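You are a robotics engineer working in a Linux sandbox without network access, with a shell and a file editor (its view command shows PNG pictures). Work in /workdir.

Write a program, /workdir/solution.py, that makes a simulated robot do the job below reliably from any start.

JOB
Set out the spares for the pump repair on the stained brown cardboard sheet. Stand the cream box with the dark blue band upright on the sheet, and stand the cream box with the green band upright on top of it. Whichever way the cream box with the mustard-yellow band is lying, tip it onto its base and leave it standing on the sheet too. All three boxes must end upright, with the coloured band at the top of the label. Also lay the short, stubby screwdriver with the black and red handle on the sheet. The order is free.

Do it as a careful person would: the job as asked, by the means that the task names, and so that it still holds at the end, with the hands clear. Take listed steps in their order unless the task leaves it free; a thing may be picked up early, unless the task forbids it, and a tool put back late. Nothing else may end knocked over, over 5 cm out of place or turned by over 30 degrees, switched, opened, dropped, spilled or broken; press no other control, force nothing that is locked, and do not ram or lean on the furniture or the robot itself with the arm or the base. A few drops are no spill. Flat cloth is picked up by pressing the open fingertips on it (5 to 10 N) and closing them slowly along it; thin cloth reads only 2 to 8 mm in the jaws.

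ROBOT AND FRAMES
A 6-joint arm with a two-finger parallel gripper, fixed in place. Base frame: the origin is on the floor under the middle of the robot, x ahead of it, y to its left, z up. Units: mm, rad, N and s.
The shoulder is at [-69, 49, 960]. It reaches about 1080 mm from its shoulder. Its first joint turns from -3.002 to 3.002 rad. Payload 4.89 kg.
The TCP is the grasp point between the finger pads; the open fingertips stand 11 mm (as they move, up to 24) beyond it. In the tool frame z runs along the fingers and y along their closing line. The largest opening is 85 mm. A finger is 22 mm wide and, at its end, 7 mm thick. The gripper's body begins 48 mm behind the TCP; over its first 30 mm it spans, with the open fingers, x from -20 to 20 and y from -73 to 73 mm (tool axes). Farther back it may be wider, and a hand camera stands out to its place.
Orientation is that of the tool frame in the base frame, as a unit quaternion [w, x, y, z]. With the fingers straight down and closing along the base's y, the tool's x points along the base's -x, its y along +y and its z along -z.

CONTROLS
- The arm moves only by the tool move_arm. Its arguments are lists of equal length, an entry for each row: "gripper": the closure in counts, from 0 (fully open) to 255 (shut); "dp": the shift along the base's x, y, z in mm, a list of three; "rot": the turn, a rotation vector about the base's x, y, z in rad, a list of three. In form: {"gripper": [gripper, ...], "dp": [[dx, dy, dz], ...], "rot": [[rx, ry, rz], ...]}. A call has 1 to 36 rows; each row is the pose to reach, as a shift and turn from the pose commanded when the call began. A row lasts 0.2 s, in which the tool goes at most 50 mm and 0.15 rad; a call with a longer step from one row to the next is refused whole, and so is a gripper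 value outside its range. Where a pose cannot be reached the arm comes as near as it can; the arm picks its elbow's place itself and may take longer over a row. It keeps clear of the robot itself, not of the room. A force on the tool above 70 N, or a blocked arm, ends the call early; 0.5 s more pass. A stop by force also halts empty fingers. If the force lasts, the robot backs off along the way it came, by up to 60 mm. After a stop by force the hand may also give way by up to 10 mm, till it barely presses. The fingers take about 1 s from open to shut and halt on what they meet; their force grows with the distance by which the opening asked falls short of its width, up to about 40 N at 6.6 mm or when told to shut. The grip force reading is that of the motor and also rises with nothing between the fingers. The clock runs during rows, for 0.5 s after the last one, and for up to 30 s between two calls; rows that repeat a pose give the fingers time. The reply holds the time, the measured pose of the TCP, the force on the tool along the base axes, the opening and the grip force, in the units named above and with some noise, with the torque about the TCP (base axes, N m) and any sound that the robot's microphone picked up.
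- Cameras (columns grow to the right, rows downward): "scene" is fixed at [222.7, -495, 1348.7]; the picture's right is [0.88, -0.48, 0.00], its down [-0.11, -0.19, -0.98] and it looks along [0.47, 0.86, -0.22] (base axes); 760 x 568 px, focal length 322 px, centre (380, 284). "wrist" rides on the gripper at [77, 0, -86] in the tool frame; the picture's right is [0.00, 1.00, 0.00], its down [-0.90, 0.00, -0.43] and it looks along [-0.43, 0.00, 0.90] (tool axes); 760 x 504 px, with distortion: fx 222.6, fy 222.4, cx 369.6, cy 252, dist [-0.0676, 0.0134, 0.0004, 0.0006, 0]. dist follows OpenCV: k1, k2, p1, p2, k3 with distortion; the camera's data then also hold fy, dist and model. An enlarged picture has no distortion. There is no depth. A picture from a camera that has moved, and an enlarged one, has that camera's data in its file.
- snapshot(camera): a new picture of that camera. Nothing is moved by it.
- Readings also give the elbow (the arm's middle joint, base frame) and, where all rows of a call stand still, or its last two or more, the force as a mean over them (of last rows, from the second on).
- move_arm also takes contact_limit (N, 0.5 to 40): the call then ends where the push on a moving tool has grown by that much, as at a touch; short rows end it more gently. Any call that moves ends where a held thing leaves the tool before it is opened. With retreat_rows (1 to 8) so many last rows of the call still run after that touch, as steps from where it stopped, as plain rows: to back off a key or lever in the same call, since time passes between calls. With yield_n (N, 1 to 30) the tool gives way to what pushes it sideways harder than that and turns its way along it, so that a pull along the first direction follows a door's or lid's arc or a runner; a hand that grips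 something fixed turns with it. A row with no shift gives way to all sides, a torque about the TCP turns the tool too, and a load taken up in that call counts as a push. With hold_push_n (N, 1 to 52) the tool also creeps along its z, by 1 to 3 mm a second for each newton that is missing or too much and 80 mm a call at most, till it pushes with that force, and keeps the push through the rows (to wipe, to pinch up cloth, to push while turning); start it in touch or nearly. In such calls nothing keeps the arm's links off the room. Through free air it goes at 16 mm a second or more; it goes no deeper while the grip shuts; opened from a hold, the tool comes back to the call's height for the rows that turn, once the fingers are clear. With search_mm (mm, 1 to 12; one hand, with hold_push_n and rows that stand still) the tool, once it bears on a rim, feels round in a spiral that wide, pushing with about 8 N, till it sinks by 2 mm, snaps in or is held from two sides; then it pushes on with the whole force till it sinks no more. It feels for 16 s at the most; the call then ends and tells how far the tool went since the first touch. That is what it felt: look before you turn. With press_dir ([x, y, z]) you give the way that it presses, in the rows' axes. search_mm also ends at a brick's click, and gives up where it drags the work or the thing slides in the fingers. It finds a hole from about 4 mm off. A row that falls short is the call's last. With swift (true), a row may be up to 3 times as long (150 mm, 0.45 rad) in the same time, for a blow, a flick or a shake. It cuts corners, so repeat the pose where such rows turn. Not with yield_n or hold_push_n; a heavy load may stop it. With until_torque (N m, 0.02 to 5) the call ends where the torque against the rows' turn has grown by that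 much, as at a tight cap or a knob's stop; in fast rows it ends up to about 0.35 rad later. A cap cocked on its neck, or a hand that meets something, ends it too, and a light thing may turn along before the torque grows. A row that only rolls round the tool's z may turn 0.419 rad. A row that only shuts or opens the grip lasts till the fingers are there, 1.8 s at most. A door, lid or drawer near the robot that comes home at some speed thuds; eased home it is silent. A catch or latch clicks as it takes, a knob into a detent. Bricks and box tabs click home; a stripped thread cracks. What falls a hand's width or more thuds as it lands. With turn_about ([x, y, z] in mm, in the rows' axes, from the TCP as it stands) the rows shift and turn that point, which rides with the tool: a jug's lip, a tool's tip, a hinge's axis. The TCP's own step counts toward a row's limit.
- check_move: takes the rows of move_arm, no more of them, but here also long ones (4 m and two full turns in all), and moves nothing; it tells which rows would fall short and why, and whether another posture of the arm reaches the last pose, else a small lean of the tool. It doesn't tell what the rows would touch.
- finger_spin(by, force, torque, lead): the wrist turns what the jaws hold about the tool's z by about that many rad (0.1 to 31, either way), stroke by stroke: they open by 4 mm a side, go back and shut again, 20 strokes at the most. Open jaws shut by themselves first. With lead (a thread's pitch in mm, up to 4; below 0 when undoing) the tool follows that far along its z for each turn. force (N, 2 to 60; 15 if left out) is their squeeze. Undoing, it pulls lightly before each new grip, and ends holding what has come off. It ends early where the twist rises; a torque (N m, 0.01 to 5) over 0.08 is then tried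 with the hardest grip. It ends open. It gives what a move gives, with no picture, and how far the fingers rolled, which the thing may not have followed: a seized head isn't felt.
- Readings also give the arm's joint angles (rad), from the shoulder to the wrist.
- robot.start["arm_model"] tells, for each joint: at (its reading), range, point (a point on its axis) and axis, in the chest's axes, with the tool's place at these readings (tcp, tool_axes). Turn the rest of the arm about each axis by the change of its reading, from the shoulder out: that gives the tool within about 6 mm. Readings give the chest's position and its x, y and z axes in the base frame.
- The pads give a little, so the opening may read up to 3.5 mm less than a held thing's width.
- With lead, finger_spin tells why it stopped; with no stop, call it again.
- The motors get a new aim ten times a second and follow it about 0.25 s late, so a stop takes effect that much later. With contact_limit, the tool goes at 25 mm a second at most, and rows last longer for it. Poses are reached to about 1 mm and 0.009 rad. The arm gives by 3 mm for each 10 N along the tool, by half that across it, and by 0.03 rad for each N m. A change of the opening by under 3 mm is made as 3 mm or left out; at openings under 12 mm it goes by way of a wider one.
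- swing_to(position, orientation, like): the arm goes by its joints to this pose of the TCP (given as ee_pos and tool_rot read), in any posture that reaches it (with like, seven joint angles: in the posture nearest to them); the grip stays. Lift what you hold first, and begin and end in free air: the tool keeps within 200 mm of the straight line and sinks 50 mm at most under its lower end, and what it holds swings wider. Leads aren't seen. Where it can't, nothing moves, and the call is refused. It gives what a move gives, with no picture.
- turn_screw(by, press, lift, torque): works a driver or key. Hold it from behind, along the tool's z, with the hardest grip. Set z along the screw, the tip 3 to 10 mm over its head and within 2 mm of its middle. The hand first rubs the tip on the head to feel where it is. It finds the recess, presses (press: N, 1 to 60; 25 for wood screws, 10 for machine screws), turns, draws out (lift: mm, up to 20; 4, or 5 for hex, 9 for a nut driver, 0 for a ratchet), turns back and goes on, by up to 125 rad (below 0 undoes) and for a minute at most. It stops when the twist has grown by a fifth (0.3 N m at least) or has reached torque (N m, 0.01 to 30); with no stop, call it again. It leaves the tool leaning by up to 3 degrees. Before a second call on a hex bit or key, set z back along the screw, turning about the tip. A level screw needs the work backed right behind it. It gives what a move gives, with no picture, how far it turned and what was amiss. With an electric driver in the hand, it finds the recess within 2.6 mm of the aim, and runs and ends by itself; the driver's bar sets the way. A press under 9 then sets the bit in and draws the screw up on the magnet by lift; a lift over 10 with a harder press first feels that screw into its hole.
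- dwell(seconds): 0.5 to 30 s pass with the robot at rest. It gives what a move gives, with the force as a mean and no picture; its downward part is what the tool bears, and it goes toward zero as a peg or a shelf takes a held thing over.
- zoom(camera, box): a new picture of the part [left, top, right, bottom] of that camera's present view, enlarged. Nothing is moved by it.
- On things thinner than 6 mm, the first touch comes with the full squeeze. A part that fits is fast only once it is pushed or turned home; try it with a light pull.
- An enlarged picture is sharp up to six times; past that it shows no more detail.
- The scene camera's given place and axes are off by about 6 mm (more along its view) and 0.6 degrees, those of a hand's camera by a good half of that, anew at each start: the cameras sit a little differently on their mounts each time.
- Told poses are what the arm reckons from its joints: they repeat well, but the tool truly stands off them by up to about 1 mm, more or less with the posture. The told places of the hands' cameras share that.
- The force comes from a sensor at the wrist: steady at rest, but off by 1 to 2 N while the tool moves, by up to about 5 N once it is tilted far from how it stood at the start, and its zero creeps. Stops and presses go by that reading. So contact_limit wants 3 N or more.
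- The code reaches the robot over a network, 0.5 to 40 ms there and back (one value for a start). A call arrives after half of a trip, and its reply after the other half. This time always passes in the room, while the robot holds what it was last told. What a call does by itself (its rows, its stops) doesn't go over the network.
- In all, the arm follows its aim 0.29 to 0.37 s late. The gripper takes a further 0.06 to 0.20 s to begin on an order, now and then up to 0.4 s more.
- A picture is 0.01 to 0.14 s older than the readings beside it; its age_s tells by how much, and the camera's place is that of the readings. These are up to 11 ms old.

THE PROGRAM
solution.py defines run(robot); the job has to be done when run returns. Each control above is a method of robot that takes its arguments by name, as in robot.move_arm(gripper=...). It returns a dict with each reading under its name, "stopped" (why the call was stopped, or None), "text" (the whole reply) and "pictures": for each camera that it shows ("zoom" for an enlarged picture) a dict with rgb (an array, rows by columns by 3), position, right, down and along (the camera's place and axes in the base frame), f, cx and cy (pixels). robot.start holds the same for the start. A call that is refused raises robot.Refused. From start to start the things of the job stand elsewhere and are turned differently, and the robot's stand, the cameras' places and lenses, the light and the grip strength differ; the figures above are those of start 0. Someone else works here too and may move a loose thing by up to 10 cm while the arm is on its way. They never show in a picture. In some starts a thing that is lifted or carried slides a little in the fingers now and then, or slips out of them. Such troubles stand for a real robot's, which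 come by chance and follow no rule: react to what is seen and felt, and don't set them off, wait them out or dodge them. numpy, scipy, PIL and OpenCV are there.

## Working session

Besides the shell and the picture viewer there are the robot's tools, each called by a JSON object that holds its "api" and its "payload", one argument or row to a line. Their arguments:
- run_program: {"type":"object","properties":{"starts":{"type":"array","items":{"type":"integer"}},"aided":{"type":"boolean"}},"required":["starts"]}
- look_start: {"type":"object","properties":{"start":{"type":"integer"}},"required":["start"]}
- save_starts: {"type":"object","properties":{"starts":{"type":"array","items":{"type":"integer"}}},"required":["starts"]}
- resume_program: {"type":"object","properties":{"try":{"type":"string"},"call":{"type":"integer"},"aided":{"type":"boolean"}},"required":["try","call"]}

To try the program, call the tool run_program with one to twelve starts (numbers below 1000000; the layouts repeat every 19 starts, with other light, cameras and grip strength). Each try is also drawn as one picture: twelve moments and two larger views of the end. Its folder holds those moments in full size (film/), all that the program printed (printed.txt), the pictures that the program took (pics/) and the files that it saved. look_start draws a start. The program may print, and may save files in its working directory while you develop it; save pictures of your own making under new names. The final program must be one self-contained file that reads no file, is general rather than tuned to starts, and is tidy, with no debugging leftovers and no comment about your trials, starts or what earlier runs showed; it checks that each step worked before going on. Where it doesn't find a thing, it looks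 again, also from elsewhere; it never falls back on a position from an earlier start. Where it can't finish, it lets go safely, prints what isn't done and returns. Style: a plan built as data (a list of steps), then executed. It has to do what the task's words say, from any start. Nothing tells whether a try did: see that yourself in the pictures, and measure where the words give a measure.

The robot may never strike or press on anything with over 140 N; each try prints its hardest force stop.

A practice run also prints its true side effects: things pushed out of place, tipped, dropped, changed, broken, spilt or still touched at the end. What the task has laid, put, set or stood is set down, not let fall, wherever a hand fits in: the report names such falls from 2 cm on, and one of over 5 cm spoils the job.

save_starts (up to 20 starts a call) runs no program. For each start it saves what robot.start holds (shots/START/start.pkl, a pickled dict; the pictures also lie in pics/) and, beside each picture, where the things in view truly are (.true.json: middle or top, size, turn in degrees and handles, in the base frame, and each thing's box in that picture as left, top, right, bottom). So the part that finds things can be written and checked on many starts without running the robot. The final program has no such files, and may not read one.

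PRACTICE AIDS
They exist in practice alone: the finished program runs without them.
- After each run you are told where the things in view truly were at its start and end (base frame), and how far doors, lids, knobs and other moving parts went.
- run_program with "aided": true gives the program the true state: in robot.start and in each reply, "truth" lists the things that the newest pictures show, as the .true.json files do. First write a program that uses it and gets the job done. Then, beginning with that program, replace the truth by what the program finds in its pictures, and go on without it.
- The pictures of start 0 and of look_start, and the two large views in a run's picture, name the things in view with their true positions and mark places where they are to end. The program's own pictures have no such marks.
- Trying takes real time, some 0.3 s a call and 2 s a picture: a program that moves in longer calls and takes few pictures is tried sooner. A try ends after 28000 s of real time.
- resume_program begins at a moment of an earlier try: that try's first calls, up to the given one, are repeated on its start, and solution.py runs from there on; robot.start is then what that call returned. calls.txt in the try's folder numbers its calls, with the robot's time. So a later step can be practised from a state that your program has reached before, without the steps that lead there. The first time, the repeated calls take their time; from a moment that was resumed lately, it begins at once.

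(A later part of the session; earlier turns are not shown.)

View /tmp/m.png

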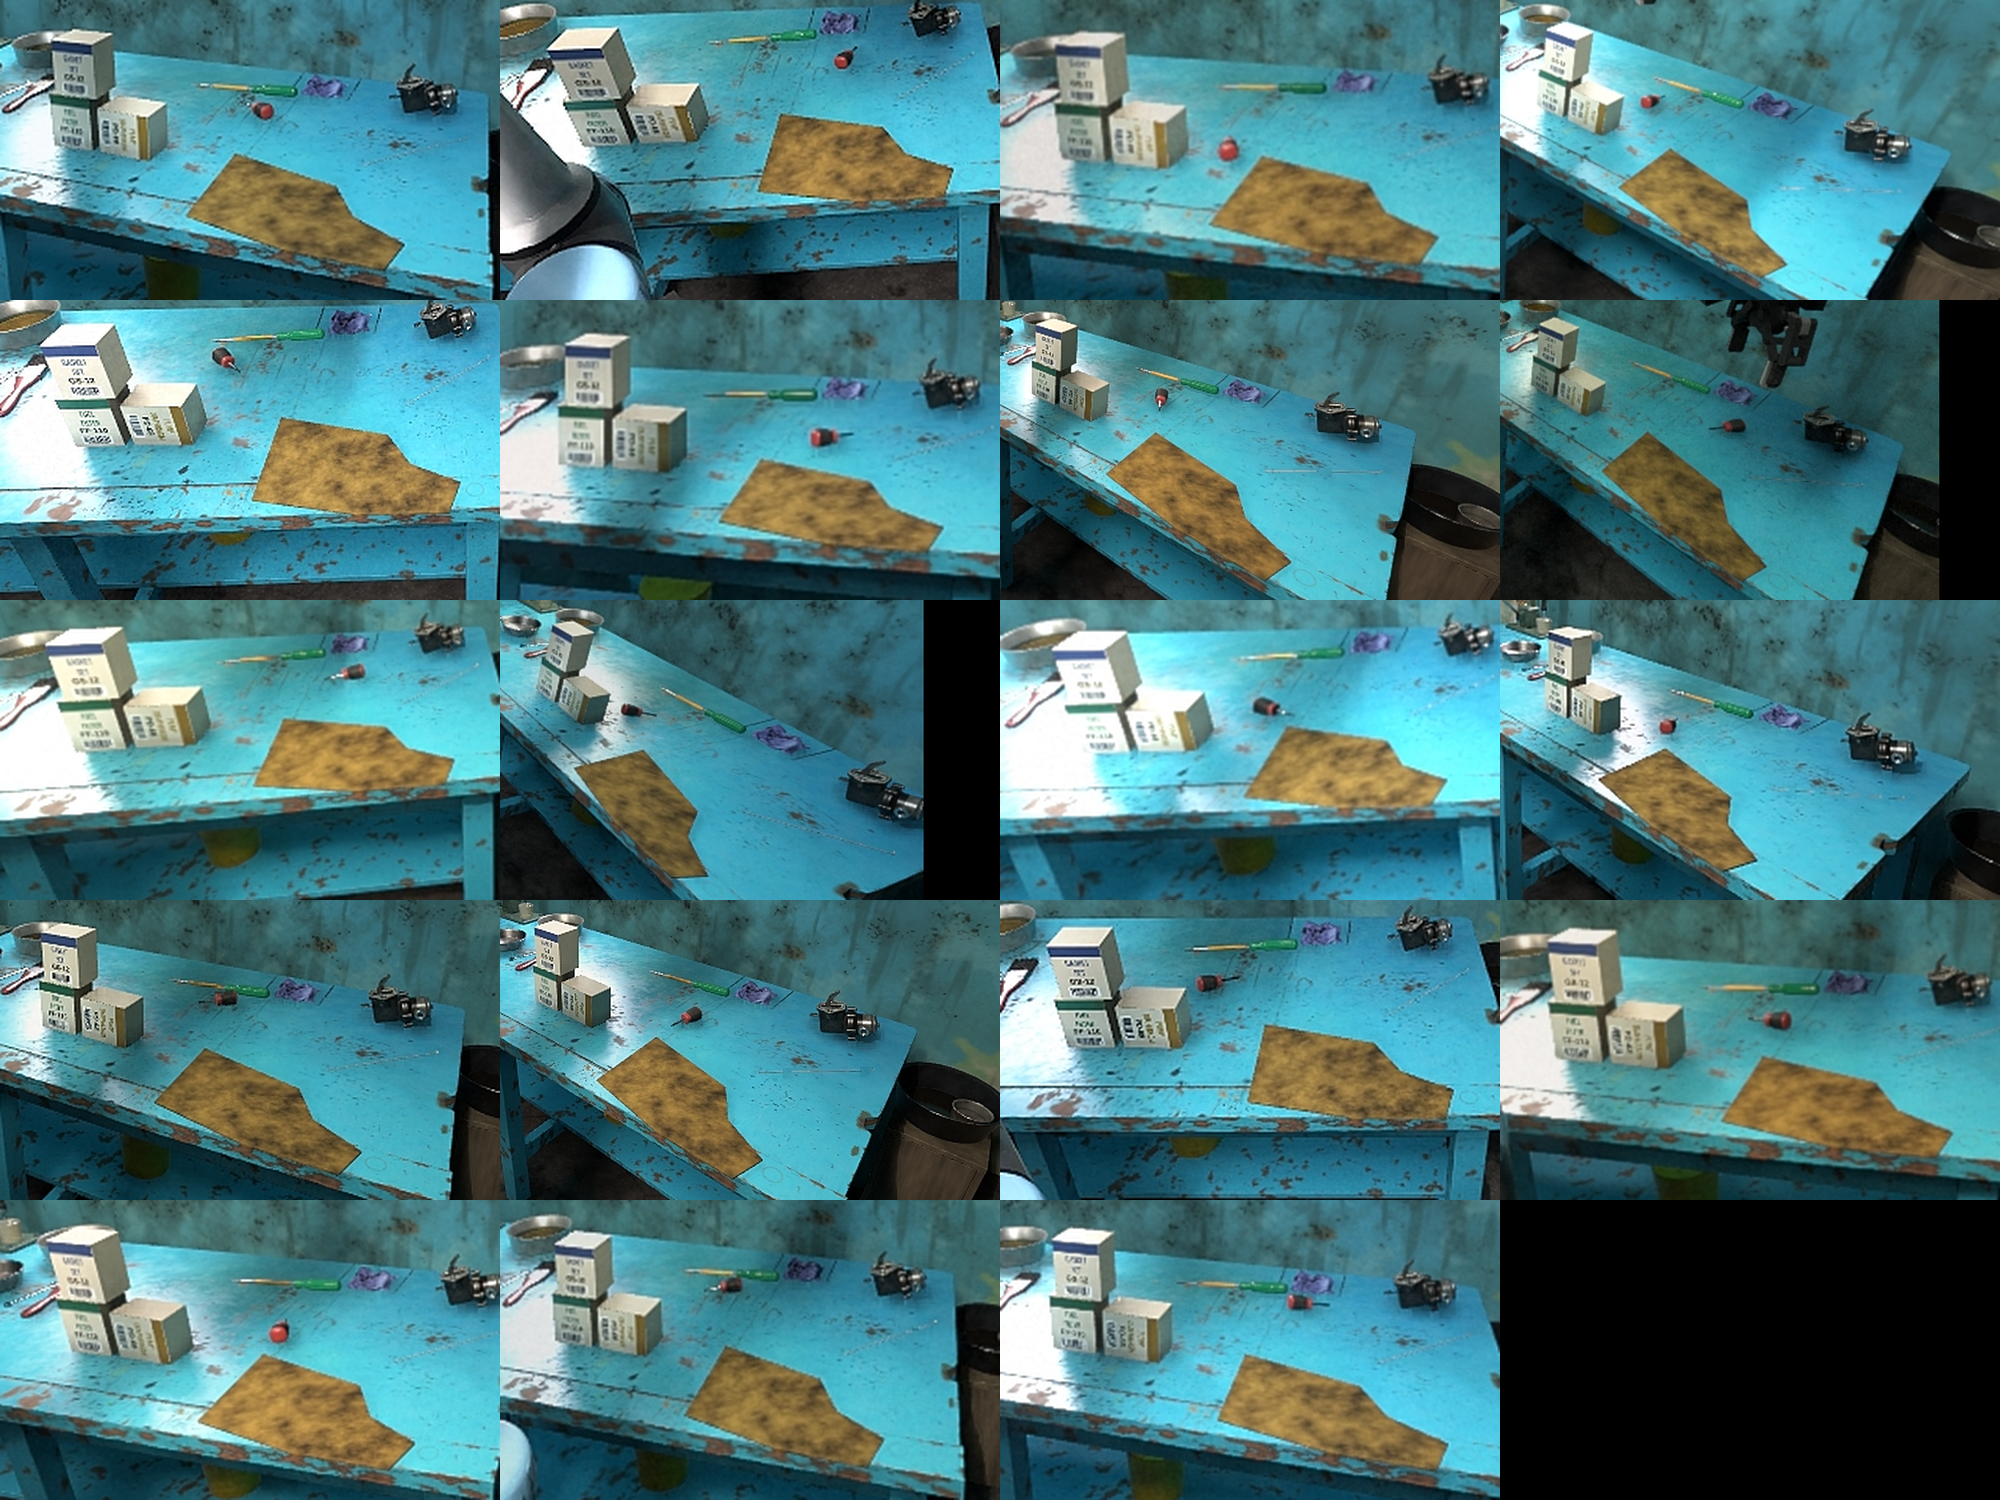

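```bash
mkdir -p /workdir/dev; cd /workdir; cat > dev/base.py <<'EOF'
import numpy as np, cv2, pickle, time
from scipy.spatial.transform import Rotation as Rot
UP=np.array([0,0,1.])
def unit(v): v=np.asarray(v,float); return v/np.linalg.norm(v)
def q2R(q): return Rot.from_quat([q[1],q[2],q[3],q[0]]).as_matrix()
def rv(v): return Rot.from_rotvec(v).as_matrix()
def frame(z,y):
    z=unit(z); y=unit(y-z*(y@z)); return np.column_stack([np.cross(y,z),y,z])
class A:
    def __init__(s,robot):
        s.r=robot; s.last=robot.start; s.p=np.array(s.last['ee_pos']); s.R=q2R(s.last['tool_rot']); s.g=0; s.log=[]
    def go(s,p=None,R=None,g=None,step=40,turn=0.12,**kw):
        p=s.p if p is None else np.asarray(p,float); R=s.R if R is None else R
        if g is not None: s.g=g
        d=p-s.p; w=Rot.from_matrix(R@s.R.T).as_rotvec()
        n=int(max(1,np.ceil(np.linalg.norm(d)/step),np.ceil(np.linalg.norm(w)/turn)))
        k=0
        while k<n:
            m=min(36,n-k)
            t=time.time()
            o=s.r.move_arm(gripper=[int(s.g)]*m,dp=[(d*(i+1)/n).tolist() for i in range(m)],rot=[(w*(i+1)/n).tolist() for i in range(m)],**kw)
            s.last=o; k+=m
            s.p=s.p+d*m/n; s.R=rv(w*m/n)@s.R
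            print('go',np.round(p),'|',o['text'].replace('\n','; ')[:420],'| pics',list(o.get('pictures',{})), o['stopped'])
            if o['stopped']:
                s.p=np.array(o['ee_pos']); s.R=q2R(o['tool_rot']); break
        return o
    def snap(s,cam='wrist',box=None):
        o=s.r.snapshot(camera=cam) if box is None else s.r.zoom(camera=cam,box=box)
        return o
EOF
cat dev/base.py > solution.py; cat >> solution.py <<'EOF'
def run(robot):
    a=A(robot)
    T={t['name']:t for t in robot.start['truth']} if isinstance(robot.start['truth'],list) else robot.start['truth']
    print(T)
    u=np.array([.7071,-.7071,0]); v=np.array([.7071,.7071,0])
    c=np.array(T['pump diaphragm box']['centre']); sh=np.array(T['oily cardboard sheet']['centre'])
    R0=frame(-UP,-u)
    o=a.snap('scene',[70,150,200,280]); print(o['text'], {k:(x if k!='rgb' else x.shape) for k,x in o['pictures']['zoom'].items()})
    mid=(c+sh)/2
    a.go([*(mid-150*v)[:2],1200],R0); o=a.snap(); print(o.keys(), o['text'])
    Rt=rv(-u*0.44)@R0
    a.go([*(mid-50*v)[:2],1200],Rt); a.snap()
    o=a.snap('wrist',[190,60,570,312]);  print(o['text'], {k:(x if k!='rgb' else x.shape) for k,x in o['pictures']['zoom'].items()})
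    a.go([*(c-150*v)[:2],1100],R0); a.snap()
    a.snap('wrist',[190,60,570,312])
    a.snap('scene')
    b=np.array(T['gasket set box']['centre'])
    a.go([*b[:2],1060],R0); a.snap()
    a.go([*b[:2],1010],R0); a.snap()
    a.snap('scene',[200,200,360,380])
    a.go([*b[:2],1100],R0)
    a.go([*sh[:2],1100],R0); a.snap()
    a.go(g=255); a.snap()
EOF
```

```text
(no output)
```

{"api": "run_program", "payload": {
  "starts": [0],
  "aided": true
}}

```text
start 0: the program ran to its end; ended at 16 s after 20 calls; force stops 0; side effects: none; picture: runs/002_start0/film.png
truly, at the start (base frame, mm): gasket set box middle [414.0, 717.0, 925.0], turned -45.0 degrees; oily cardboard sheet middle [681.0, 318.0, 764.0], turned -45.0 degrees; fuel filter box middle [403.0, 728.0, 815.0], turned -45.0 degrees; pump diaphragm box middle [485.0, 646.0, 805.0], turned -47.0 degrees; stubby screwdriver middle [766.0, 681.0, 776.0], turned 100.0 degrees
truly, at the end (base frame, mm): gasket set box middle [414.0, 717.0, 925.0], turned -45.0 degrees; oily cardboard sheet middle [681.0, 318.0, 764.0], turned -45.0 degrees; fuel filter box middle [403.0, 728.0, 815.0], turned -45.0 degrees; pump diaphragm box middle [485.0, 646.0, 805.0], turned -47.0 degrees; stubby screwdriver middle [766.0, 681.0, 776.0], turned 100.0 degrees
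[127.8, 83.1, 1371.0]; joints allow a turn about the tool's z of: [2.967, -2.967]; chest position: [-0.0, -0.1, 960.0]; chest axes: [[1.0, 0.0001, 0.0], [-0.0001, 1.0, 0.0], [0.0, | pics [] None
go [ 414.  717. 1060.] | clock: 8.3; ee_pos: [408.2, 711.7, 1059.3]; tool_rot: [0.013, -0.383, 0.924, 0.007]; force: [0.3, 0.1, 0.7]; moment: [-0.01, 0.04, 0.0]; grip_width: 85.3; grasp_force: 0.0; joint angles: [0.946, 0.728, 0.0, 0.791, 1.546, 1.574, 0.162]; elbow: [219.1, 233.0, 1277.0]; joints allow a turn about the tool's z of: [2.793, -3.142]; chest position: [-0.0, -0.1, 960.0]; chest axes: [[1.0, 0.0001, 0.0], [-0.0001, 1.0, 0.0], [0 | pics [] None
go [ 414.  717. 1010.] | clock: 9.4; ee_pos: [408.7, 712.0, 1010.1]; tool_rot: [0.014, -0.383, 0.924, 0.008]; force: [0.1, -0.5, 0.2]; moment: [0.06, 0.01, 0.01]; grip_width: 85.3; grasp_force: 0.0; joint angles: [0.946, 0.728, 0.0, 0.915, 1.674, 1.573, 0.161]; elbow: [220.0, 234.1, 1277.0]; joints allow a turn about the tool's z of: [2.793, -3.142]; chest position: [-0.0, -0.1, 960.0]; chest axes: [[1.0, 0.0, 0.0], [0.0, 1.0, 0.0], [0.0, 0. | pics [] None
go [ 414.  717. 1100.] | clock: 10.8; ee_pos: [408.3, 711.4, 1100.0]; tool_rot: [0.015, -0.383, 0.924, 0.008]; force: [0.3, -0.1, 0.2]; moment: [0.01, 0.06, 0.0]; grip_width: 85.3; grasp_force: 0.0; joint angles: [0.946, 0.738, 0.0, 0.667, 1.438, 1.573, 0.161]; elbow: [221.9, 235.9, 1274.2]; joints allow a turn about the tool's z of: [2.793, -3.142]; chest position: [-0.0, -0.1, 960.0]; chest axes: [[1.0, 0.0, 0.0], [0.0, 1.0, 0.0], [0.0, 0. | pics [] None
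go [ 681.  318. 1100.] | clock: 14.1; ee_pos: [675.2, 312.4, 1100.2]; tool_rot: [0.015, -0.383, 0.924, 0.007]; force: [0.3, -0.2, 0.4]; moment: [0.02, 0.06, 0.0]; grip_width: 85.3; grasp_force: 0.0; joint angles: [0.269, 0.431, 0.0, 1.159, 1.618, 1.553, -0.518]; elbow: [229.2, 54.1, 1346.0]; joints allow a turn about the tool's z of: [3.491, -2.443]; chest position: [-0.0, -0.1, 960.0]; chest axes: [[1.0, -0.0001, 0.0], [0.0001, 1.0, 0.0], [ | pics [] None
go [ 681.  318. 1100.] | clock: 16.1; ee_pos: [675.3, 312.4, 1100.2]; tool_rot: [0.015, -0.383, 0.924, 0.006]; force: [0.2, 0.2, 0.0]; mean force: [0.24, 0.09, 0.24]; moment: [-0.01, 0.03, -0.01]; grip_width: 0.0; grasp_force: 31.9; joint angles: [0.269, 0.431, 0.0, 1.159, 1.618, 1.553, -0.517]; elbow: [229.2, 54.1, 1346.0]; joints allow a turn about the tool's z of: [3.491, -2.443]; chest position: [-0.0, -0.1, 960.0]; chest axes: [[1.0, 0. | pics [] None
```

```bash
cd /workdir; ls runs/002_start0 runs/002_start0/pics; cut -c1-900 runs/002_start0/printed.txt | head -40; cat runs/002_start0/calls.txt | cut -c1-200
```

```text
runs/002_start0:
calls.txt
film
film.png
pics
printed.txt
solution.py

runs/002_start0/pics:
000_scene.json
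000_scene.png
000_wrist.json
000_wrist.png
001_zoom.json
001_zoom.png
003_wrist.json
003_wrist.png
005_wrist.json
005_wrist.png
006_zoom.json
006_zoom.png
009_wrist.json
009_wrist.png
010_zoom.json
010_zoom.png
011_scene.json
011_scene.png
013_wrist.json
013_wrist.png
015_wrist.json
015_wrist.png
016_zoom.json
016_zoom.png
020_wrist.json
020_wrist.png
022_wrist.json
022_wrist.png
{'gasket set box': {'name': 'gasket set box', 'centre': [414.0, 717.0, 925.0], 'size': [90.0, 70.0, 110.0], 'yaw': -45.0, 'tilt': 0, 'foot_top_z': [870.0, 980.0]}, 'oily cardboard sheet': {'name': 'oily cardboard sheet', 'centre': [681.0, 318.0, 764.0], 'size': [345.0, 257.0, 4.0], 'yaw': -45.0, 'tilt': 1, 'foot_top_z': [760.0, 768.0]}, 'fuel filter box': {'name': 'fuel filter box', 'centre': [403.0, 728.0, 815.0], 'size': [90.0, 70.0, 110.0], 'yaw': -45.0, 'tilt': 0, 'foot_top_z': [760.0, 870.0]}, 'pump diaphragm box': {'name': 'pump diaphragm box', 'centre': [485.0, 646.0, 805.0], 'size': [90.0, 70.0, 110.0], 'yaw': -47.0, 'tilt': 90, 'foot_top_z': [760.0, 850.0]}, 'stubby screwdriver': {'name': 'stubby screwdriver', 'centre': [766.0, 681.0, 776.0], 'size': [95.0, 36.0, 33.0], 'yaw': 100.0, 'tilt': 0, 'foot_top_z': [760.0, 793.0], 'handles': [[770.0, 655.0, 776.0]]}}
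4.37 times; it has an f, cx and cy of its own {'position': array([ 222.7, -495. , 1348.7]), 'right': array([ 0.878 , -0.4787,  0.    ]), 'down': array([-0.1051, -0.1927, -0.9756]), 'along': array([ 0.4671,  0.8566, -0.2195]), 'f': 1408.1, 'cx': 1450.5, 'cy': 585.5, 'age_s': 0.088, 'rgb': (568, 760, 3)}
go [ 477.  376. 1200.] | clock: 2.7; ee_pos: [477.2, 375.2, 1199.9]; tool_rot: [-0.002, -0.383, 0.924, -0.001]; force: [0.2, 0.1, 0.2]; moment: [-0.02, 0.01, -0.01]; grip_width: 85.3; grasp_force: 0.1; joint angles: [0.492, 0.14, 0.0, 1.274, 1.408, 1.573, -0.295]; elbow: [109.0, 34.2, 1381.2]; joints allow a turn about the tool's z of: [3.316, -2.618]; chest position: [0.1, -0.1, 960.0]; chest axes: [[1.0, -0.0001, -0.0001], [0.0001, 1.0, 0. | pics [] None
dict_keys(['stopped', 'text', 'taken', 'truth', 'pictures']) taken
go [ 548.  447. 1200.] | clock: 4.5; ee_pos: [542.1, 440.9, 1199.7]; tool_rot: [-0.187, -0.376, 0.904, -0.078]; force: [0.0, -0.4, 0.4]; moment: [0.08, -0.02, 0.0]; grip_width: 85.3; grasp_force: 0.3; joint angles: [0.567, 0.867, 0.0, 0.089, 0.56, 1.656, -0.204]; elbow: [330.0, 180.1, 1234.8]; out of reach, approached as far as the arm can: row 4 (row 4: joint 3 at its end (1 is at the shoulder); short by 8.0 mm and 0.035 rad); joints allow  | pics [] None
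1.85 times; it has an f, cx and cy of its own {'position': array([ 516.4,  415.5, 1309.3]), 'right': array([-0.7087,  0.7055,  0.0008]), 'down': array([0.705 , 0.7082, 0.0389]), 'along': array([ 0.0269,  0.028 , -0.9992]), 'f': 410.7, 'cx': 359.2, 'cy': 386.4, 'age_s': 0.075, 'rgb': (505, 760, 3)}
go [ 379.  540. 1100.] | clock: 6.6; ee_pos: [374.1, 534.0, 1099.7]; tool_rot: [0.013, -0.383, 0.924, 0.007]; force: [0.4, 0.2, -0.1]; moment: [-0.01, 0.07, 0.0]; grip_width: 85.3; grasp_force: 0.1; joint angles: [0.82, 0.255, 0.0, 1.4, 1.684, 1.571, 0.037]; elbow: [127.8, 83.1, 1371.0]; joints allow a turn about the tool's z of: [2.967, -2.967]; chest position: [-0.0, -0.1, 960.0]; chest axes: [[1.0, 0.0001, 0.0], [-0.0001, 1.0, 0.0], [0.0, | pics [] None
go [ 414.  717. 1060.] | clock: 8.3; ee_pos: [408.2, 711.7, 1059.3]; tool_rot: [0.013, -0.383, 0.924, 0.007]; force: [0.3, 0.1, 0.7]; moment: [-0.01, 0.04, 0.0]; grip_width: 85.3; grasp_force: 0.0; joint angles: [0.946, 0.728, 0.0, 0.791, 1.546, 1.574, 0.162]; elbow: [219.1, 233.0, 1277.0]; joints allow a turn about the tool's z of: [2.793, -3.142]; chest position: [-0.0, -0.1, 960.0]; chest axes: [[1.0, 0.0001, 0.0], [-0.0001, 1.0, 0.0], [0 | pics [] None
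go [ 414.  717. 1010.] | clock: 9.4; ee_pos: [408.7, 712.0, 1010.1]; tool_rot: [0.014, -0.383, 0.924, 0.008]; force: [0.1, -0.5, 0.2]; moment: [0.06, 0.01, 0.01]; grip_width: 85.3; grasp_force: 0.0; joint angles: [0.946, 0.728, 0.0, 0.915, 1.674, 1.573, 0.161]; elbow: [220.0, 234.1, 1277.0]; joints allow a turn about the tool's z of: [2.793, -3.142]; chest position: [-0.0, -0.1, 960.0]; chest axes: [[1.0, 0.0, 0.0], [0.0, 1.0, 0.0], [0.0, 0. | pics [] None
go [ 414.  717. 1100.] | clock: 10.8; ee_pos: [408.3, 711.4, 1100.0]; tool_rot: [0.015, -0.383, 0.924, 0.008]; force: [0.3, -0.1, 0.2]; moment: [0.01, 0.06, 0.0]; grip_width: 85.3; grasp_force: 0.0; joint angles: [0.946, 0.738, 0.0, 0.667, 1.438, 1.573, 0.161]; elbow: [221.9, 235.9, 1274.2]; joints allow a turn about the tool's z of: [2.793, -3.142]; chest position: [-0.0, -0.1, 960.0]; chest axes: [[1.0, 0.0, 0.0], [0.0, 1.0, 0.0], [0.0, 0. | pics [] None
go [ 681.  318. 1100.] | clock: 14.1; ee_pos: [675.2, 312.4, 1100.2]; tool_rot: [0.015, -0.383, 0.924, 0.007]; force: [0.3, -0.2, 0.4]; moment: [0.02, 0.06, 0.0]; grip_width: 85.3; grasp_force: 0.0; joint angles: [0.269, 0.431, 0.0, 1.159, 1.618, 1.553, -0.518]; elbow: [229.2, 54.1, 1346.0]; joints allow a turn about the tool's z of: [3.491, -2.443]; chest position: [-0.0, -0.1, 960.0]; chest axes: [[1.0, -0.0001, 0.0], [0.0001, 1.0, 0.0], [ | pics [] None
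go [ 681.  318. 1100.] | clock: 16.1; ee_pos: [675.3, 312.4, 1100.2]; tool_rot: [0.015, -0.383, 0.924, 0.006]; force: [0.2, 0.2, 0.0]; mean force: [0.24, 0.09, 0.24]; moment: [-0.01, 0.03, -0.01]; grip_width: 0.0; grasp_force: 31.9; joint angles: [0.269, 0.431, 0.0, 1.159, 1.618, 1.553, -0.517]; elbow: [229.2, 54.1, 1346.0]; joints allow a turn about the tool's z of: [3.491, -2.443]; chest position: [-0.0, -0.1, 960.0]; chest axes: [[1.0, 0. | pics [] None
1 0.0 s zoom
2 2.7 s move_arm
3 2.7 s snapshot
4 4.5 s move_arm
5 4.6 s snapshot
6 4.6 s zoom
7 6.6 s move_arm
8 6.6 s snapshot
9 6.6 s zoom
10 6.7 s snapshot
11 8.3 s move_arm
12 8.3 s snapshot
13 9.4 s move_arm
14 9.4 s snapshot
15 9.5 s zoom
16 10.8 s move_arm
17 14.1 s move_arm
18 14.1 s snapshot
19 16.1 s move_arm
20 16.2 s snapshot
```

View /workdir/runs/002_start0/pics/001_zoom.png

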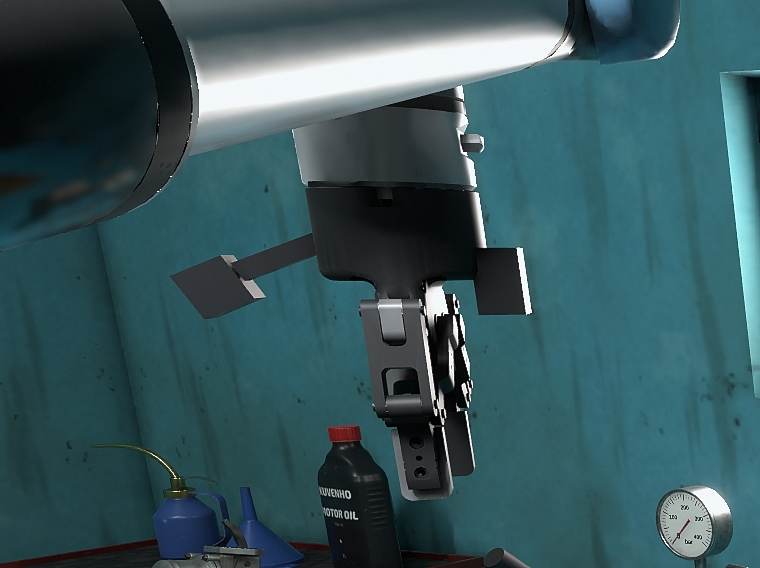

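```bash
cd /workdir; cat > dev/mont.py <<'EOF'
import sys
from PIL import Image
out=sys.argv[1]; cols=int(sys.argv[2]); sc=float(sys.argv[3]); ims=[Image.open(f).convert('RGB') for f in sys.argv[4:]]
w=int(max(i.width for i in ims)*sc); h=int(max(i.height for i in ims)*sc)
W=Image.new('RGB',(w*cols,h*((len(ims)+cols-1)//cols)))
for k,i in enumerate(ims): W.paste(i.resize((int(i.width*sc),int(i.height*sc)),Image.LANCZOS),(w*(k%cols),h*(k//cols)))
W.save(out)
EOF
cd runs/002_start0/pics; python3 /workdir/dev/mont.py /tmp/m.png 2 1 003_wrist.png 006_zoom.png 009_wrist.png 010_zoom.png 013_wrist.png 015_wrist.png 020_wrist.png 016_zoom.png
```

```text
(no output)
```

View /tmp/m.png

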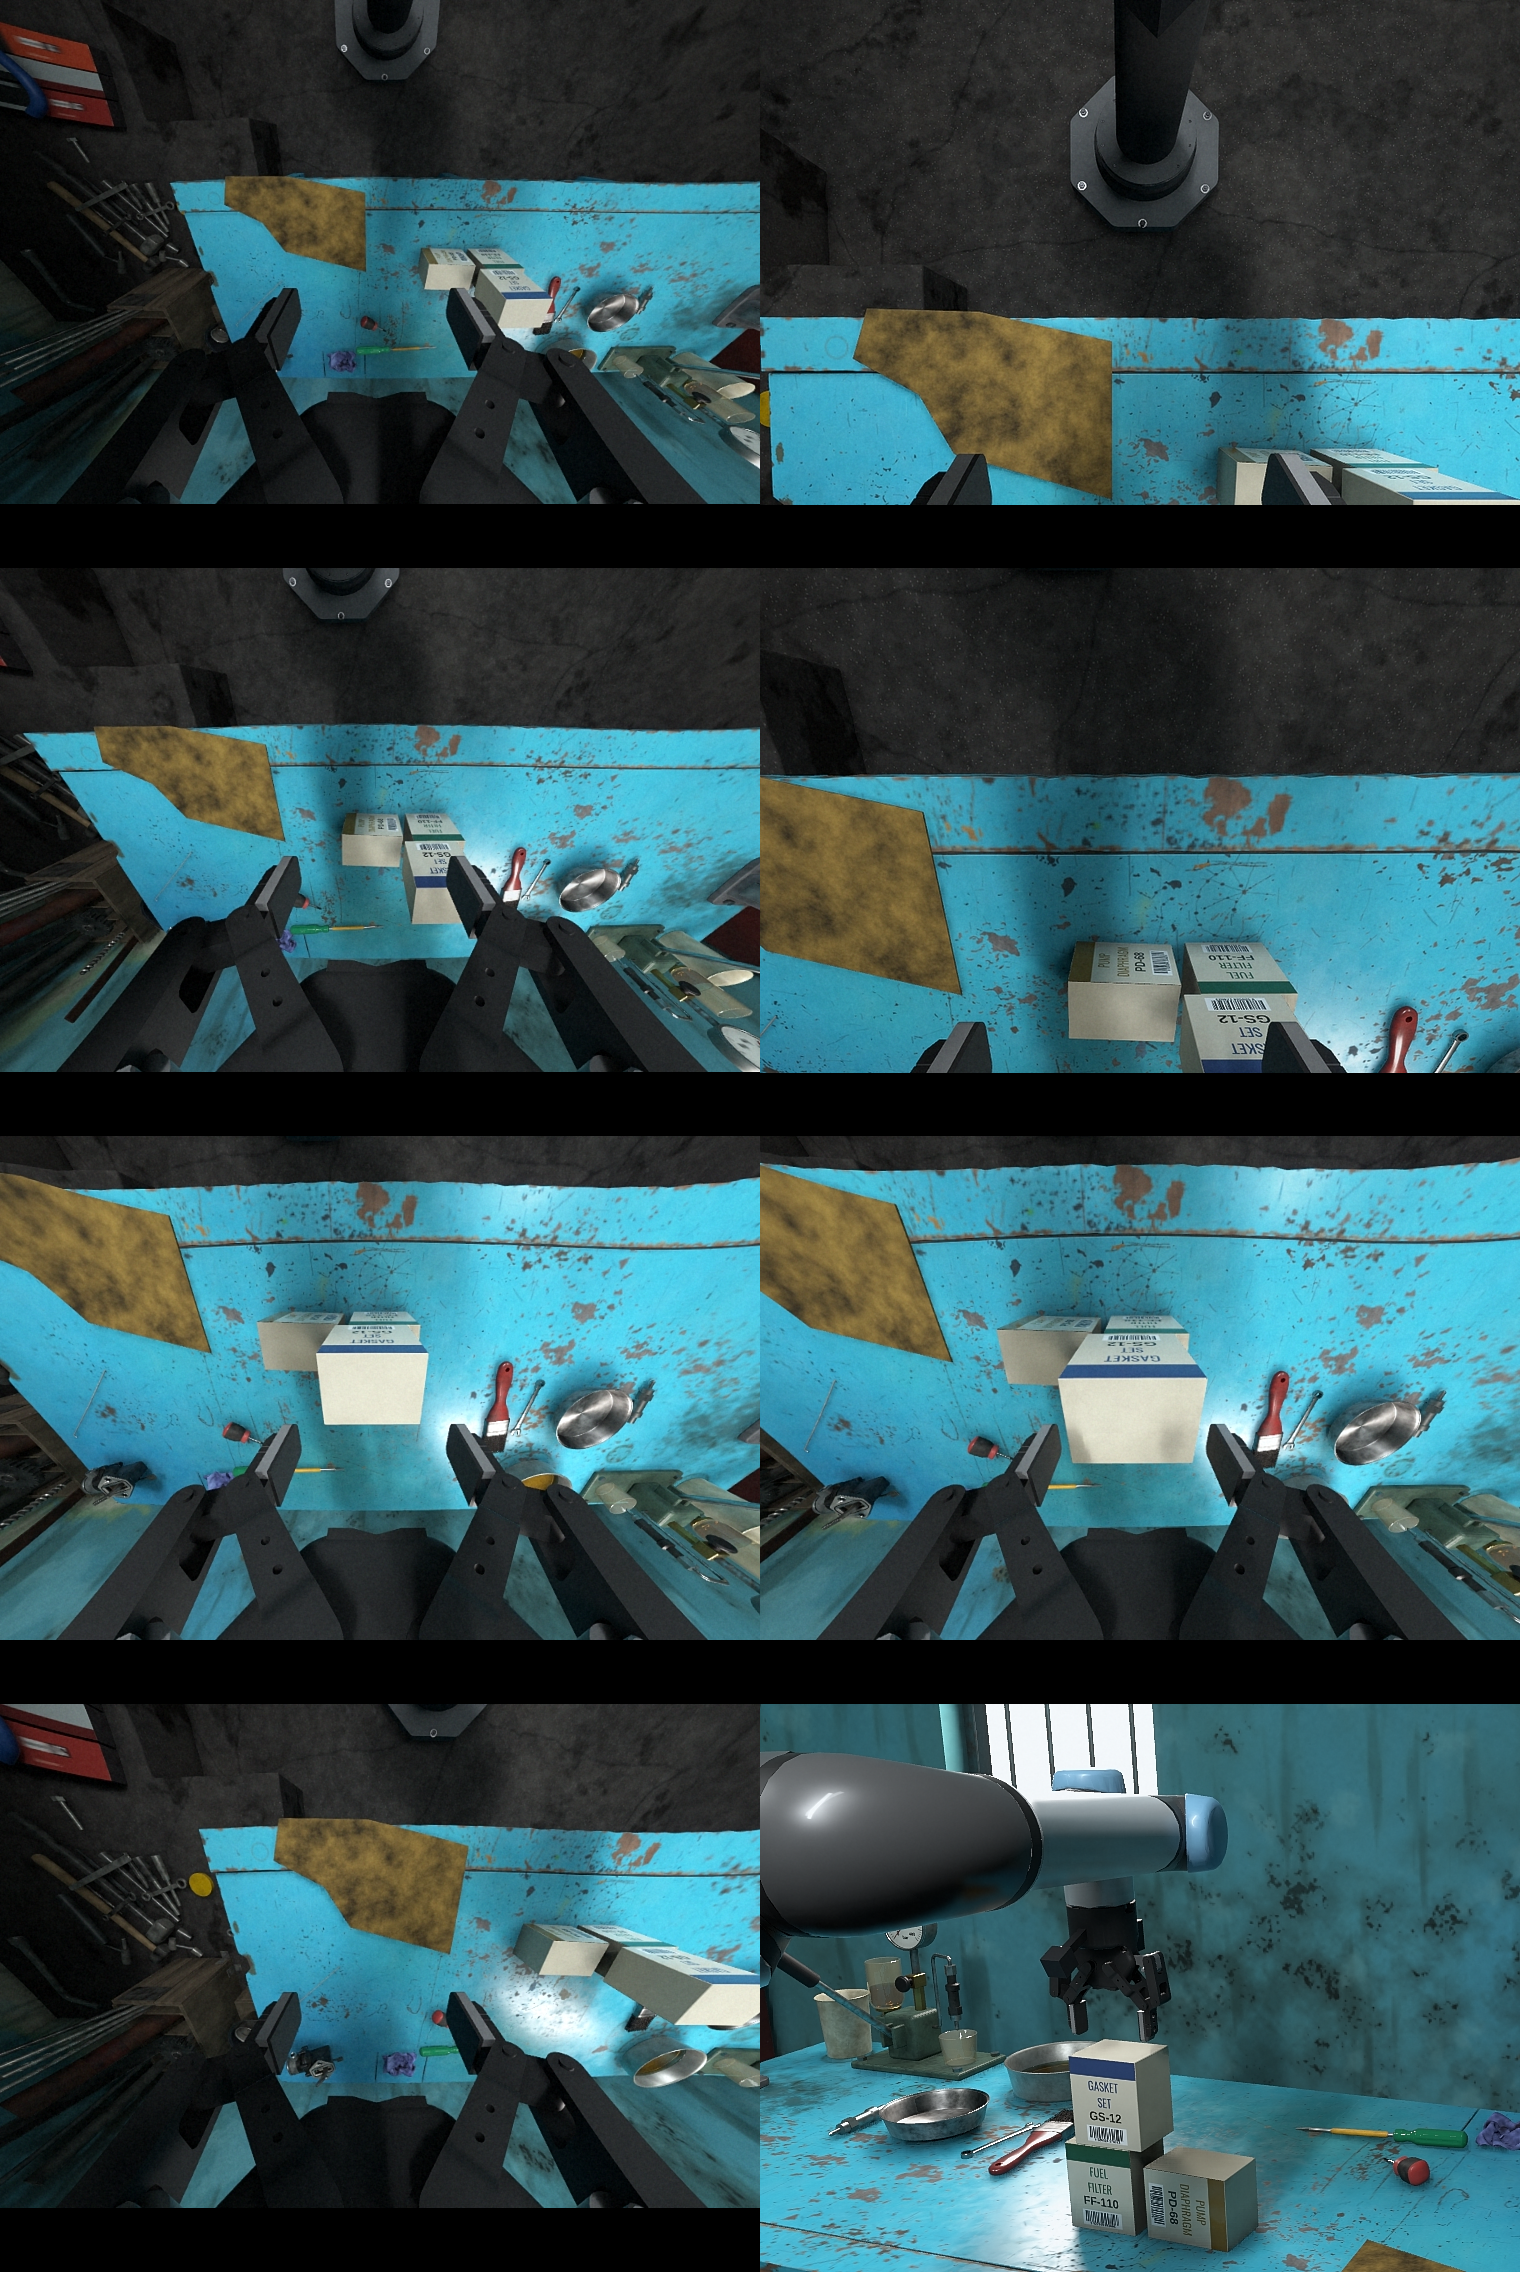

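```bash
cd /workdir; python3 - <<'EOF'
s=open('dev/base.py').read()
s=s.replace("""print('go',np.round(p),'|',o['text'].replace('\\n','; ')[:420],'| pics',list(o.get('pictures',{})), o['stopped'])""",
"""print('go',np.round(p),'|',o['clock'],o['ee_pos'],'F',o['force'],o.get('mean force',''),'M',o['moment'],'w',o['grip_width'],o['grasp_force'],'q',o['joint angles'],o['stopped'],[l for l in o['text'].split('\\n') if not l.startswith(('clock','ee_pos','tool_rot','force','moment','grip_w','grasp_f','joint','elbow','chest','mean force'))])""")
s=s.replace("if o['stopped']:","if o['stopped'] or 'out of reach' in o['text']:")
s=s.replace("        return o\n    def snap","        return o\n    def snap")
s=s.replace("""s.r.zoom(camera=cam,box=box)
        return o""","""s.r.zoom(camera=cam,box=box)
        s.T=getattr(s,'T',{}); s.T.update({t['name']:t for t in o['truth']})
        s.log.append(dict(pic=list(o['pictures'].values())[0],cam=cam,truth=o['truth'],p=s.last['ee_pos'],q=s.last['tool_rot'],w=s.last['grip_width'],tag=getattr(s,'tag','')))
        print('   snap',len(s.log)-1,[(t['name'][:6],t['centre'],t['yaw'],t['tilt']) for t in o['truth']])
        return o""")
open('dev/base.py','w').write(s)
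EOF
cat dev/base.py > solution.py; cat >> solution.py <<'EOF'
def run(robot):
    a=A(robot)
    try: job(a,robot)
    finally: pickle.dump(a.log,open('log.pkl','wb'))
def job(a,robot):
    a.T={t['name']:t for t in robot.start['truth']}
    B,G,Y,S,SH='gasket set box','fuel filter box','pump diaphragm box','stubby screwdriver','oily cardboard sheet'
    C=lambda n:np.array(a.T[n]['centre'],float)
    ax=lambda n:np.array([np.cos(np.radians(a.T[n]['yaw'])),np.sin(np.radians(a.T[n]['yaw'])),0])
    u=np.array([.7071,-.7071,0]); v=np.array([.7071,.7071,0])
    at=lambda p,z:np.array([p[0],p[1],z])
    R0=frame(-UP,-u)
    mid=(C(Y)+C(SH))/2
    a.tag='survey'
    a.go(at(mid-50*v,1150),R0); a.snap()
    a.go(at(C(Y)+30*v,1100),rv(UP*1.2)@R0); a.snap()
    a.go(at(C(SH)+80*v,1080),rv(-UP*1.5)@R0); a.snap()
    cnt=lambda w:int(round(255*(1-w/85.3)))
    def hold(g): 
        a.go(g=g); a.go(); 
    def top(n,dest,z,g):
        a.tag='hover '+n
        for k in range(3):
            c=C(n); R=frame(-UP,np.cross(UP,ax(n)))
            a.go(at(a.p,max(a.p[2],1050))); a.go(at(c,1050),R); a.go(c+UP*(55+30)); a.snap()
            if np.linalg.norm(C(n)-c)<3: break
        a.go(c+UP*27,contact_limit=8)
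        hold(g); a.tag='held '+n; a.snap()
        a.go(a.p+UP*25,step=15); a.go(); a.snap()
        R=frame(-UP,v)
        zc=max(a.p[2],z+82+25)
        a.go(at(a.p,zc)); a.go(at(dest(),zc),R); a.go(); a.snap()
        a.go(at(dest(),z+82+15)); a.go(at(dest(),z+82-8),contact_limit=4,step=4); a.go(); a.snap()
        hold(0); a.go(a.p+UP*70); a.tag='after '+n; a.snap()
    top(B,lambda:C(SH)+10*u-35*v,765,cnt(66))
    top(G,lambda:C(B),875,cnt(66))
    a.tag='hover yellow'
    for k in range(3):
        c=C(Y); e=ax(Y); y=np.cross(UP,e); z=unit(-e-UP); R=frame(z,y)
        if R[2,0]<0: R=frame(z,-y)
        tcp=c+e*25+UP*15
        a.go(at(a.p,1050)); a.go(at(tcp-75*z,1050),R); a.go(tcp-75*z); a.snap()
        if np.linalg.norm(C(Y)-c)<3: break
    a.go(tcp,contact_limit=8); hold(cnt(66)); a.tag='held yellow'; a.snap()
    a.go(a.p+UP*50,step=15); a.go(); a.snap()
    R2=rv(-y*np.pi/2)@R
    a.go(a.p+UP*15,R2); a.go(); a.snap()
    d=C(SH)-115*u+45*v-15*u
    a.go(at(d,765+80+25)); a.snap()
    a.go(at(d,765+80-8),contact_limit=4,step=4); a.go(); a.snap('scene')
    hold(0); a.go(a.p-a.R[:,2]*75); a.tag='after yellow'; a.snap()
    a.go(at(a.p,1080)); 
    a.tag='hover driver'
    for k in range(3):
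        h=np.array(a.T[S]['handles'][0]); e=ax(S); y=np.cross(UP,e)
        rad=unit(at(h,0)-[60,0,0]); lean=np.clip((np.linalg.norm(at(h,0)-[60,0,0])-870)/240,0,0.5)
        z=-UP*np.cos(lean)+rad*np.sin(lean)
        R=frame(z,y)
        if R[:,0]@rad>0: R=frame(z,-y)
        a.go(at(h-200*z,1050),R,g=cnt(58)); a.go(h-130*z); a.snap(); a.go(h-60*z); a.snap()
        if np.linalg.norm(a.T[S]['handles'][0]-h)<3: break
    a.go(h+UP*8,contact_limit=6); hold(cnt(26)); a.tag='held driver'; a.snap()
    a.go(a.p-z*30); a.go(); a.snap()
    d=C(SH)-115*u-50*v
    a.go(at(a.p-100*rad,1000)); a.go(at(d-40*u,1000),frame(-UP,v if a.R[:,1]@v>0 else -v)); a.go(at(d-40*u,900)); a.snap()
    a.go(at(d-40*u,810)); a.go(at(d-40*u,775),contact_limit=4,step=4)
    hold(cnt(58)); a.go(at(a.p,1080)); a.tag='final'
    a.go(at(C(SH)-80*v,1100),R0); a.snap()
EOF
```

```text
(no output)
```

{"api": "run_program", "payload": {
  "starts": [0],
  "aided": true
}}

```text
start 0: the program crashed; ended at 11 s after 6 calls; force stops 0; side effects: none; picture: runs/003_start0/film.png
truly, at the start (base frame, mm): gasket set box middle [414.0, 717.0, 925.0], turned -45.0 degrees; oily cardboard sheet middle [681.0, 318.0, 764.0], turned -45.0 degrees; fuel filter box middle [403.0, 728.0, 815.0], turned -45.0 degrees; pump diaphragm box middle [485.0, 646.0, 805.0], turned -47.0 degrees; stubby screwdriver middle [766.0, 681.0, 776.0], turned 100.0 degrees
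truly, at the end (base frame, mm): gasket set box middle [414.0, 717.0, 925.0], turned -45.0 degrees; oily cardboard sheet middle [681.0, 318.0, 764.0], turned -45.0 degrees; fuel filter box middle [403.0, 728.0, 815.0], turned -45.0 degrees; pump diaphragm box middle [485.0, 646.0, 805.0], turned -47.0 degrees; stubby screwdriver middle [766.0, 681.0, 776.0], turned 100.0 degrees; steel cleaning wire middle [968.0, 381.0, 761.0], turned -2.0 degrees; oily pump rocker arm middle [1066.0, 534.0, 831.0], turned to -0.0 degrees (shut 0.0, open 13.0)
truly, parts that move: oily pump rocker arm turns from 0 (shut) to 13 (open) degrees: -0 at the start, -0 to -0 on the way, -0 at the end
go [ 548.  447. 1150.] | 3.1 [547.5, 446.5, 1150.3] F [-0.1, -0.1, 0.4]  M [0.01, -0.03, 0.0] w 85.3 0.1 q [0.538, 0.38, 0.0, 1.093, 1.47, 1.569, -0.244] None []
   snap 0 [('gasket', [414.0, 717.0, 925.0], -45.0, 0), ('oily c', [681.0, 318.0, 764.0], -45.0, 1), ('fuel f', [403.0, 728.0, 815.0], -45.0, 0), ('pump d', [485.0, 646.0, 805.0], -47.0, 90), ('stubby', [766.0, 681.0, 776.0], 100.0, 0)]
go [ 506.  667. 1100.] | 5.8 [505.4, 666.9, 1099.5] F [0.3, -0.4, 0.1]  M [0.06, 0.03, 0.0] w 85.3 0.3 q [0.813, 0.815, 0.0, 0.522, 1.337, 1.571, -1.173] None []
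   snap 1 [('gasket', [414.0, 717.0, 925.0], -45.0, 0), ('oily c', [681.0, 318.0, 764.0], -45.0, 1), ('fuel f', [403.0, 728.0, 815.0], -45.0, 0), ('pump d', [485.0, 646.0, 805.0], -47.0, 90), ('stubby', [766.0, 681.0, 776.0], 100.0, 0)]
go [ 738.  375. 1080.] | 11.1 [737.8, 374.2, 1080.0] F [0.4, -0.1, 0.3]  M [0.02, 0.07, 0.01] w 85.3 0.1 q [0.328, 0.695, 0.0, 0.785, 1.478, 1.566, 1.044] None []
Traceback (most recent call last):
  File "solution.py", line 36, in run
    try: job(a,robot)
         ~~~^^^^^^^^^
  File "solution.py", line 50, in job
    a.go(at(C(SH)+80*v,1080),rv(-UP*1.5)@R0); a.snap()
                                              ~~~~~~^^
  File "solution.py", line 32, in snap
    print('   snap',len(s.log)-1,[(t['name'][:6],t['centre'],t['yaw'],t['tilt']) for t in o['truth']])
                                                             ~^^^^^^^
KeyError: 'yaw'
```

```bash
cd /workdir; sed -i "s/\[(t\['name'\]\[:6\],t\['centre'\],t\['yaw'\],t\['tilt'\]) for t in o\['truth'\]\]/[(t['name'][:6],t['centre'],t['yaw'],t['tilt']) for t in o['truth'] if 'yaw' in t]/" solution.py dev/base.py; ls . runs/003_start0
```

```text
.:
dev
pics
runs
shots
solution.py
start0

runs/003_start0:
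calls.txt
film
film.png
log.pkl
pics
printed.txt
solution.py
```

{"api": "run_program", "payload": {
  "starts": [0],
  "aided": true
}}

```text
start 0: the program ran to its end; ended at 119 s after 99 calls; force stops 0; side effects: none; picture: runs/004_start0/film.png
truly, at the start (base frame, mm): gasket set box middle [414.0, 717.0, 925.0], turned -45.0 degrees; oily cardboard sheet middle [681.0, 318.0, 764.0], turned -45.0 degrees; fuel filter box middle [403.0, 728.0, 815.0], turned -45.0 degrees; pump diaphragm box middle [485.0, 646.0, 805.0], turned -47.0 degrees; stubby screwdriver middle [766.0, 681.0, 776.0], turned 100.0 degrees
truly, at the end (base frame, mm): gasket set box middle [665.0, 287.0, 820.0], turned -48.0 degrees; oily cardboard sheet middle [681.0, 318.0, 764.0], turned -45.0 degrees; fuel filter box middle [670.0, 280.0, 930.0], turned -53.0 degrees; pump diaphragm box middle [554.0, 568.0, 805.0], turned 116.0 degrees; stubby screwdriver middle [518.0, 408.0, 779.0], turned 139.0 degrees
truly, parts that move: oily pump rocker arm turns from 0 (shut) to 13 (open) degrees: -0 at the start, -0 to -0 on the way, -0 at the end; oily pump priming lever turns from 0 (shut) to 16 (open) degrees: -0 at the start, -0 to -0 on the way, -0 at the end
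est press of base, trunk or arm so far: 53 N', 'stops so far: 1']
go [536. 391. 900.] | 108.7 [535.8, 392.1, 900.0] F [-0.2, -0.1, -0.6]  M [-0.01, -0.02, 0.02] w 36.7 37.2 q [0.468, 0.405, 0.0, 1.73, 2.147, 1.566, -1.888] None ['hardest press of base, trunk or arm so far: 53 N', 'stops so far: 1']
   snap 26 [('gasket', [665.0, 287.0, 820.0], -48.0, 1), ('oily c', [681.0, 317.0, 764.0], -45.0, 1), ('fuel f', [670.0, 280.0, 930.0], -53.0, 1), ('pump d', [554.0, 568.0, 805.0], 116.0, 90), ('stubby', [517.0, 407.0, 879.0], 141.0, 23)]
go [536. 391. 810.] | 109.9 [535.7, 391.4, 809.4] F [0.4, -0.3, -0.7]  M [0.04, 0.05, -0.01] w 36.7 36.1 q [0.468, 0.539, 0.0, 1.806, 2.356, 1.566, -1.888] None ['hardest press of base, trunk or arm so far: 53 N', 'stops so far: 1']
go [536. 391. 775.] | 111.5 [536.0, 391.6, 797.0] F [0.1, -0.4, -0.9]  M [0.05, 0.01, 0.0] w 36.7 35.5 q [0.468, 0.562, 0.0, 1.812, 2.382, 1.566, -1.888] stopped in row 5: the force on the tool changed by as much as was asked; the commanded pose now lies on the row's line, as far along as the tool got ['hardest press of base, trunk or arm so far: 53 N', 'stops so far: 1', "stopped in row 5: the force on the tool changed by as much as was asked; the commanded pose now lies on the row's line, as far along as the tool got"]
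go [536. 392. 797.] | 112.8 [535.8, 391.5, 798.1] F [0.2, -0.2, 0.0] [0.05, -0.12, -0.13] M [0.03, 0.03, 0.0] w 57.1 0.0 q [0.468, 0.56, 0.0, 1.81, 2.379, 1.566, -1.888] None ['hardest press of base, trunk or arm so far: 53 N', 'stops so far: 1']
go [536. 392. 797.] | 113.7 [535.8, 391.5, 798.1] F [0.2, -0.1, 0.2] [0.07, -0.1, 0.04] M [0.01, 0.04, 0.0] w 57.1 0.0 q [0.468, 0.56, 0.0, 1.81, 2.379, 1.566, -1.888] None ['hardest press of base, trunk or arm so far: 53 N', 'stops so far: 1']
go [ 536.  392. 1080.] | 116.0 [535.9, 391.5, 1081.0] F [0.3, 0.1, -0.3]  M [-0.01, 0.06, 0.0] w 57.1 0.1 q [0.469, 0.264, 0.0, 1.431, 1.702, 1.571, -1.887] None ['hardest press of base, trunk or arm so far: 53 N', 'stops so far: 1']
go [ 624.  260. 1100.] | 119.5 [624.4, 260.3, 1101.1] F [0.4, 0.2, -0.2]  M [-0.05, 0.06, -0.01] w 57.1 0.1 q [0.215, 0.278, 0.0, 1.358, 1.632, 1.569, -0.571] None ['hardest press of base, trunk or arm so far: 53 N', 'stops so far: 1']
   snap 27 [('gasket', [665.0, 287.0, 820.0], -48.0, 1), ('oily c', [681.0, 318.0, 764.0], -45.0, 1), ('fuel f', [670.0, 280.0, 930.0], -53.0, 1), ('pump d', [554.0, 568.0, 805.0], 116.0, 90), ('stubby', [518.0, 408.0, 779.0], 139.0, 22)]
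```

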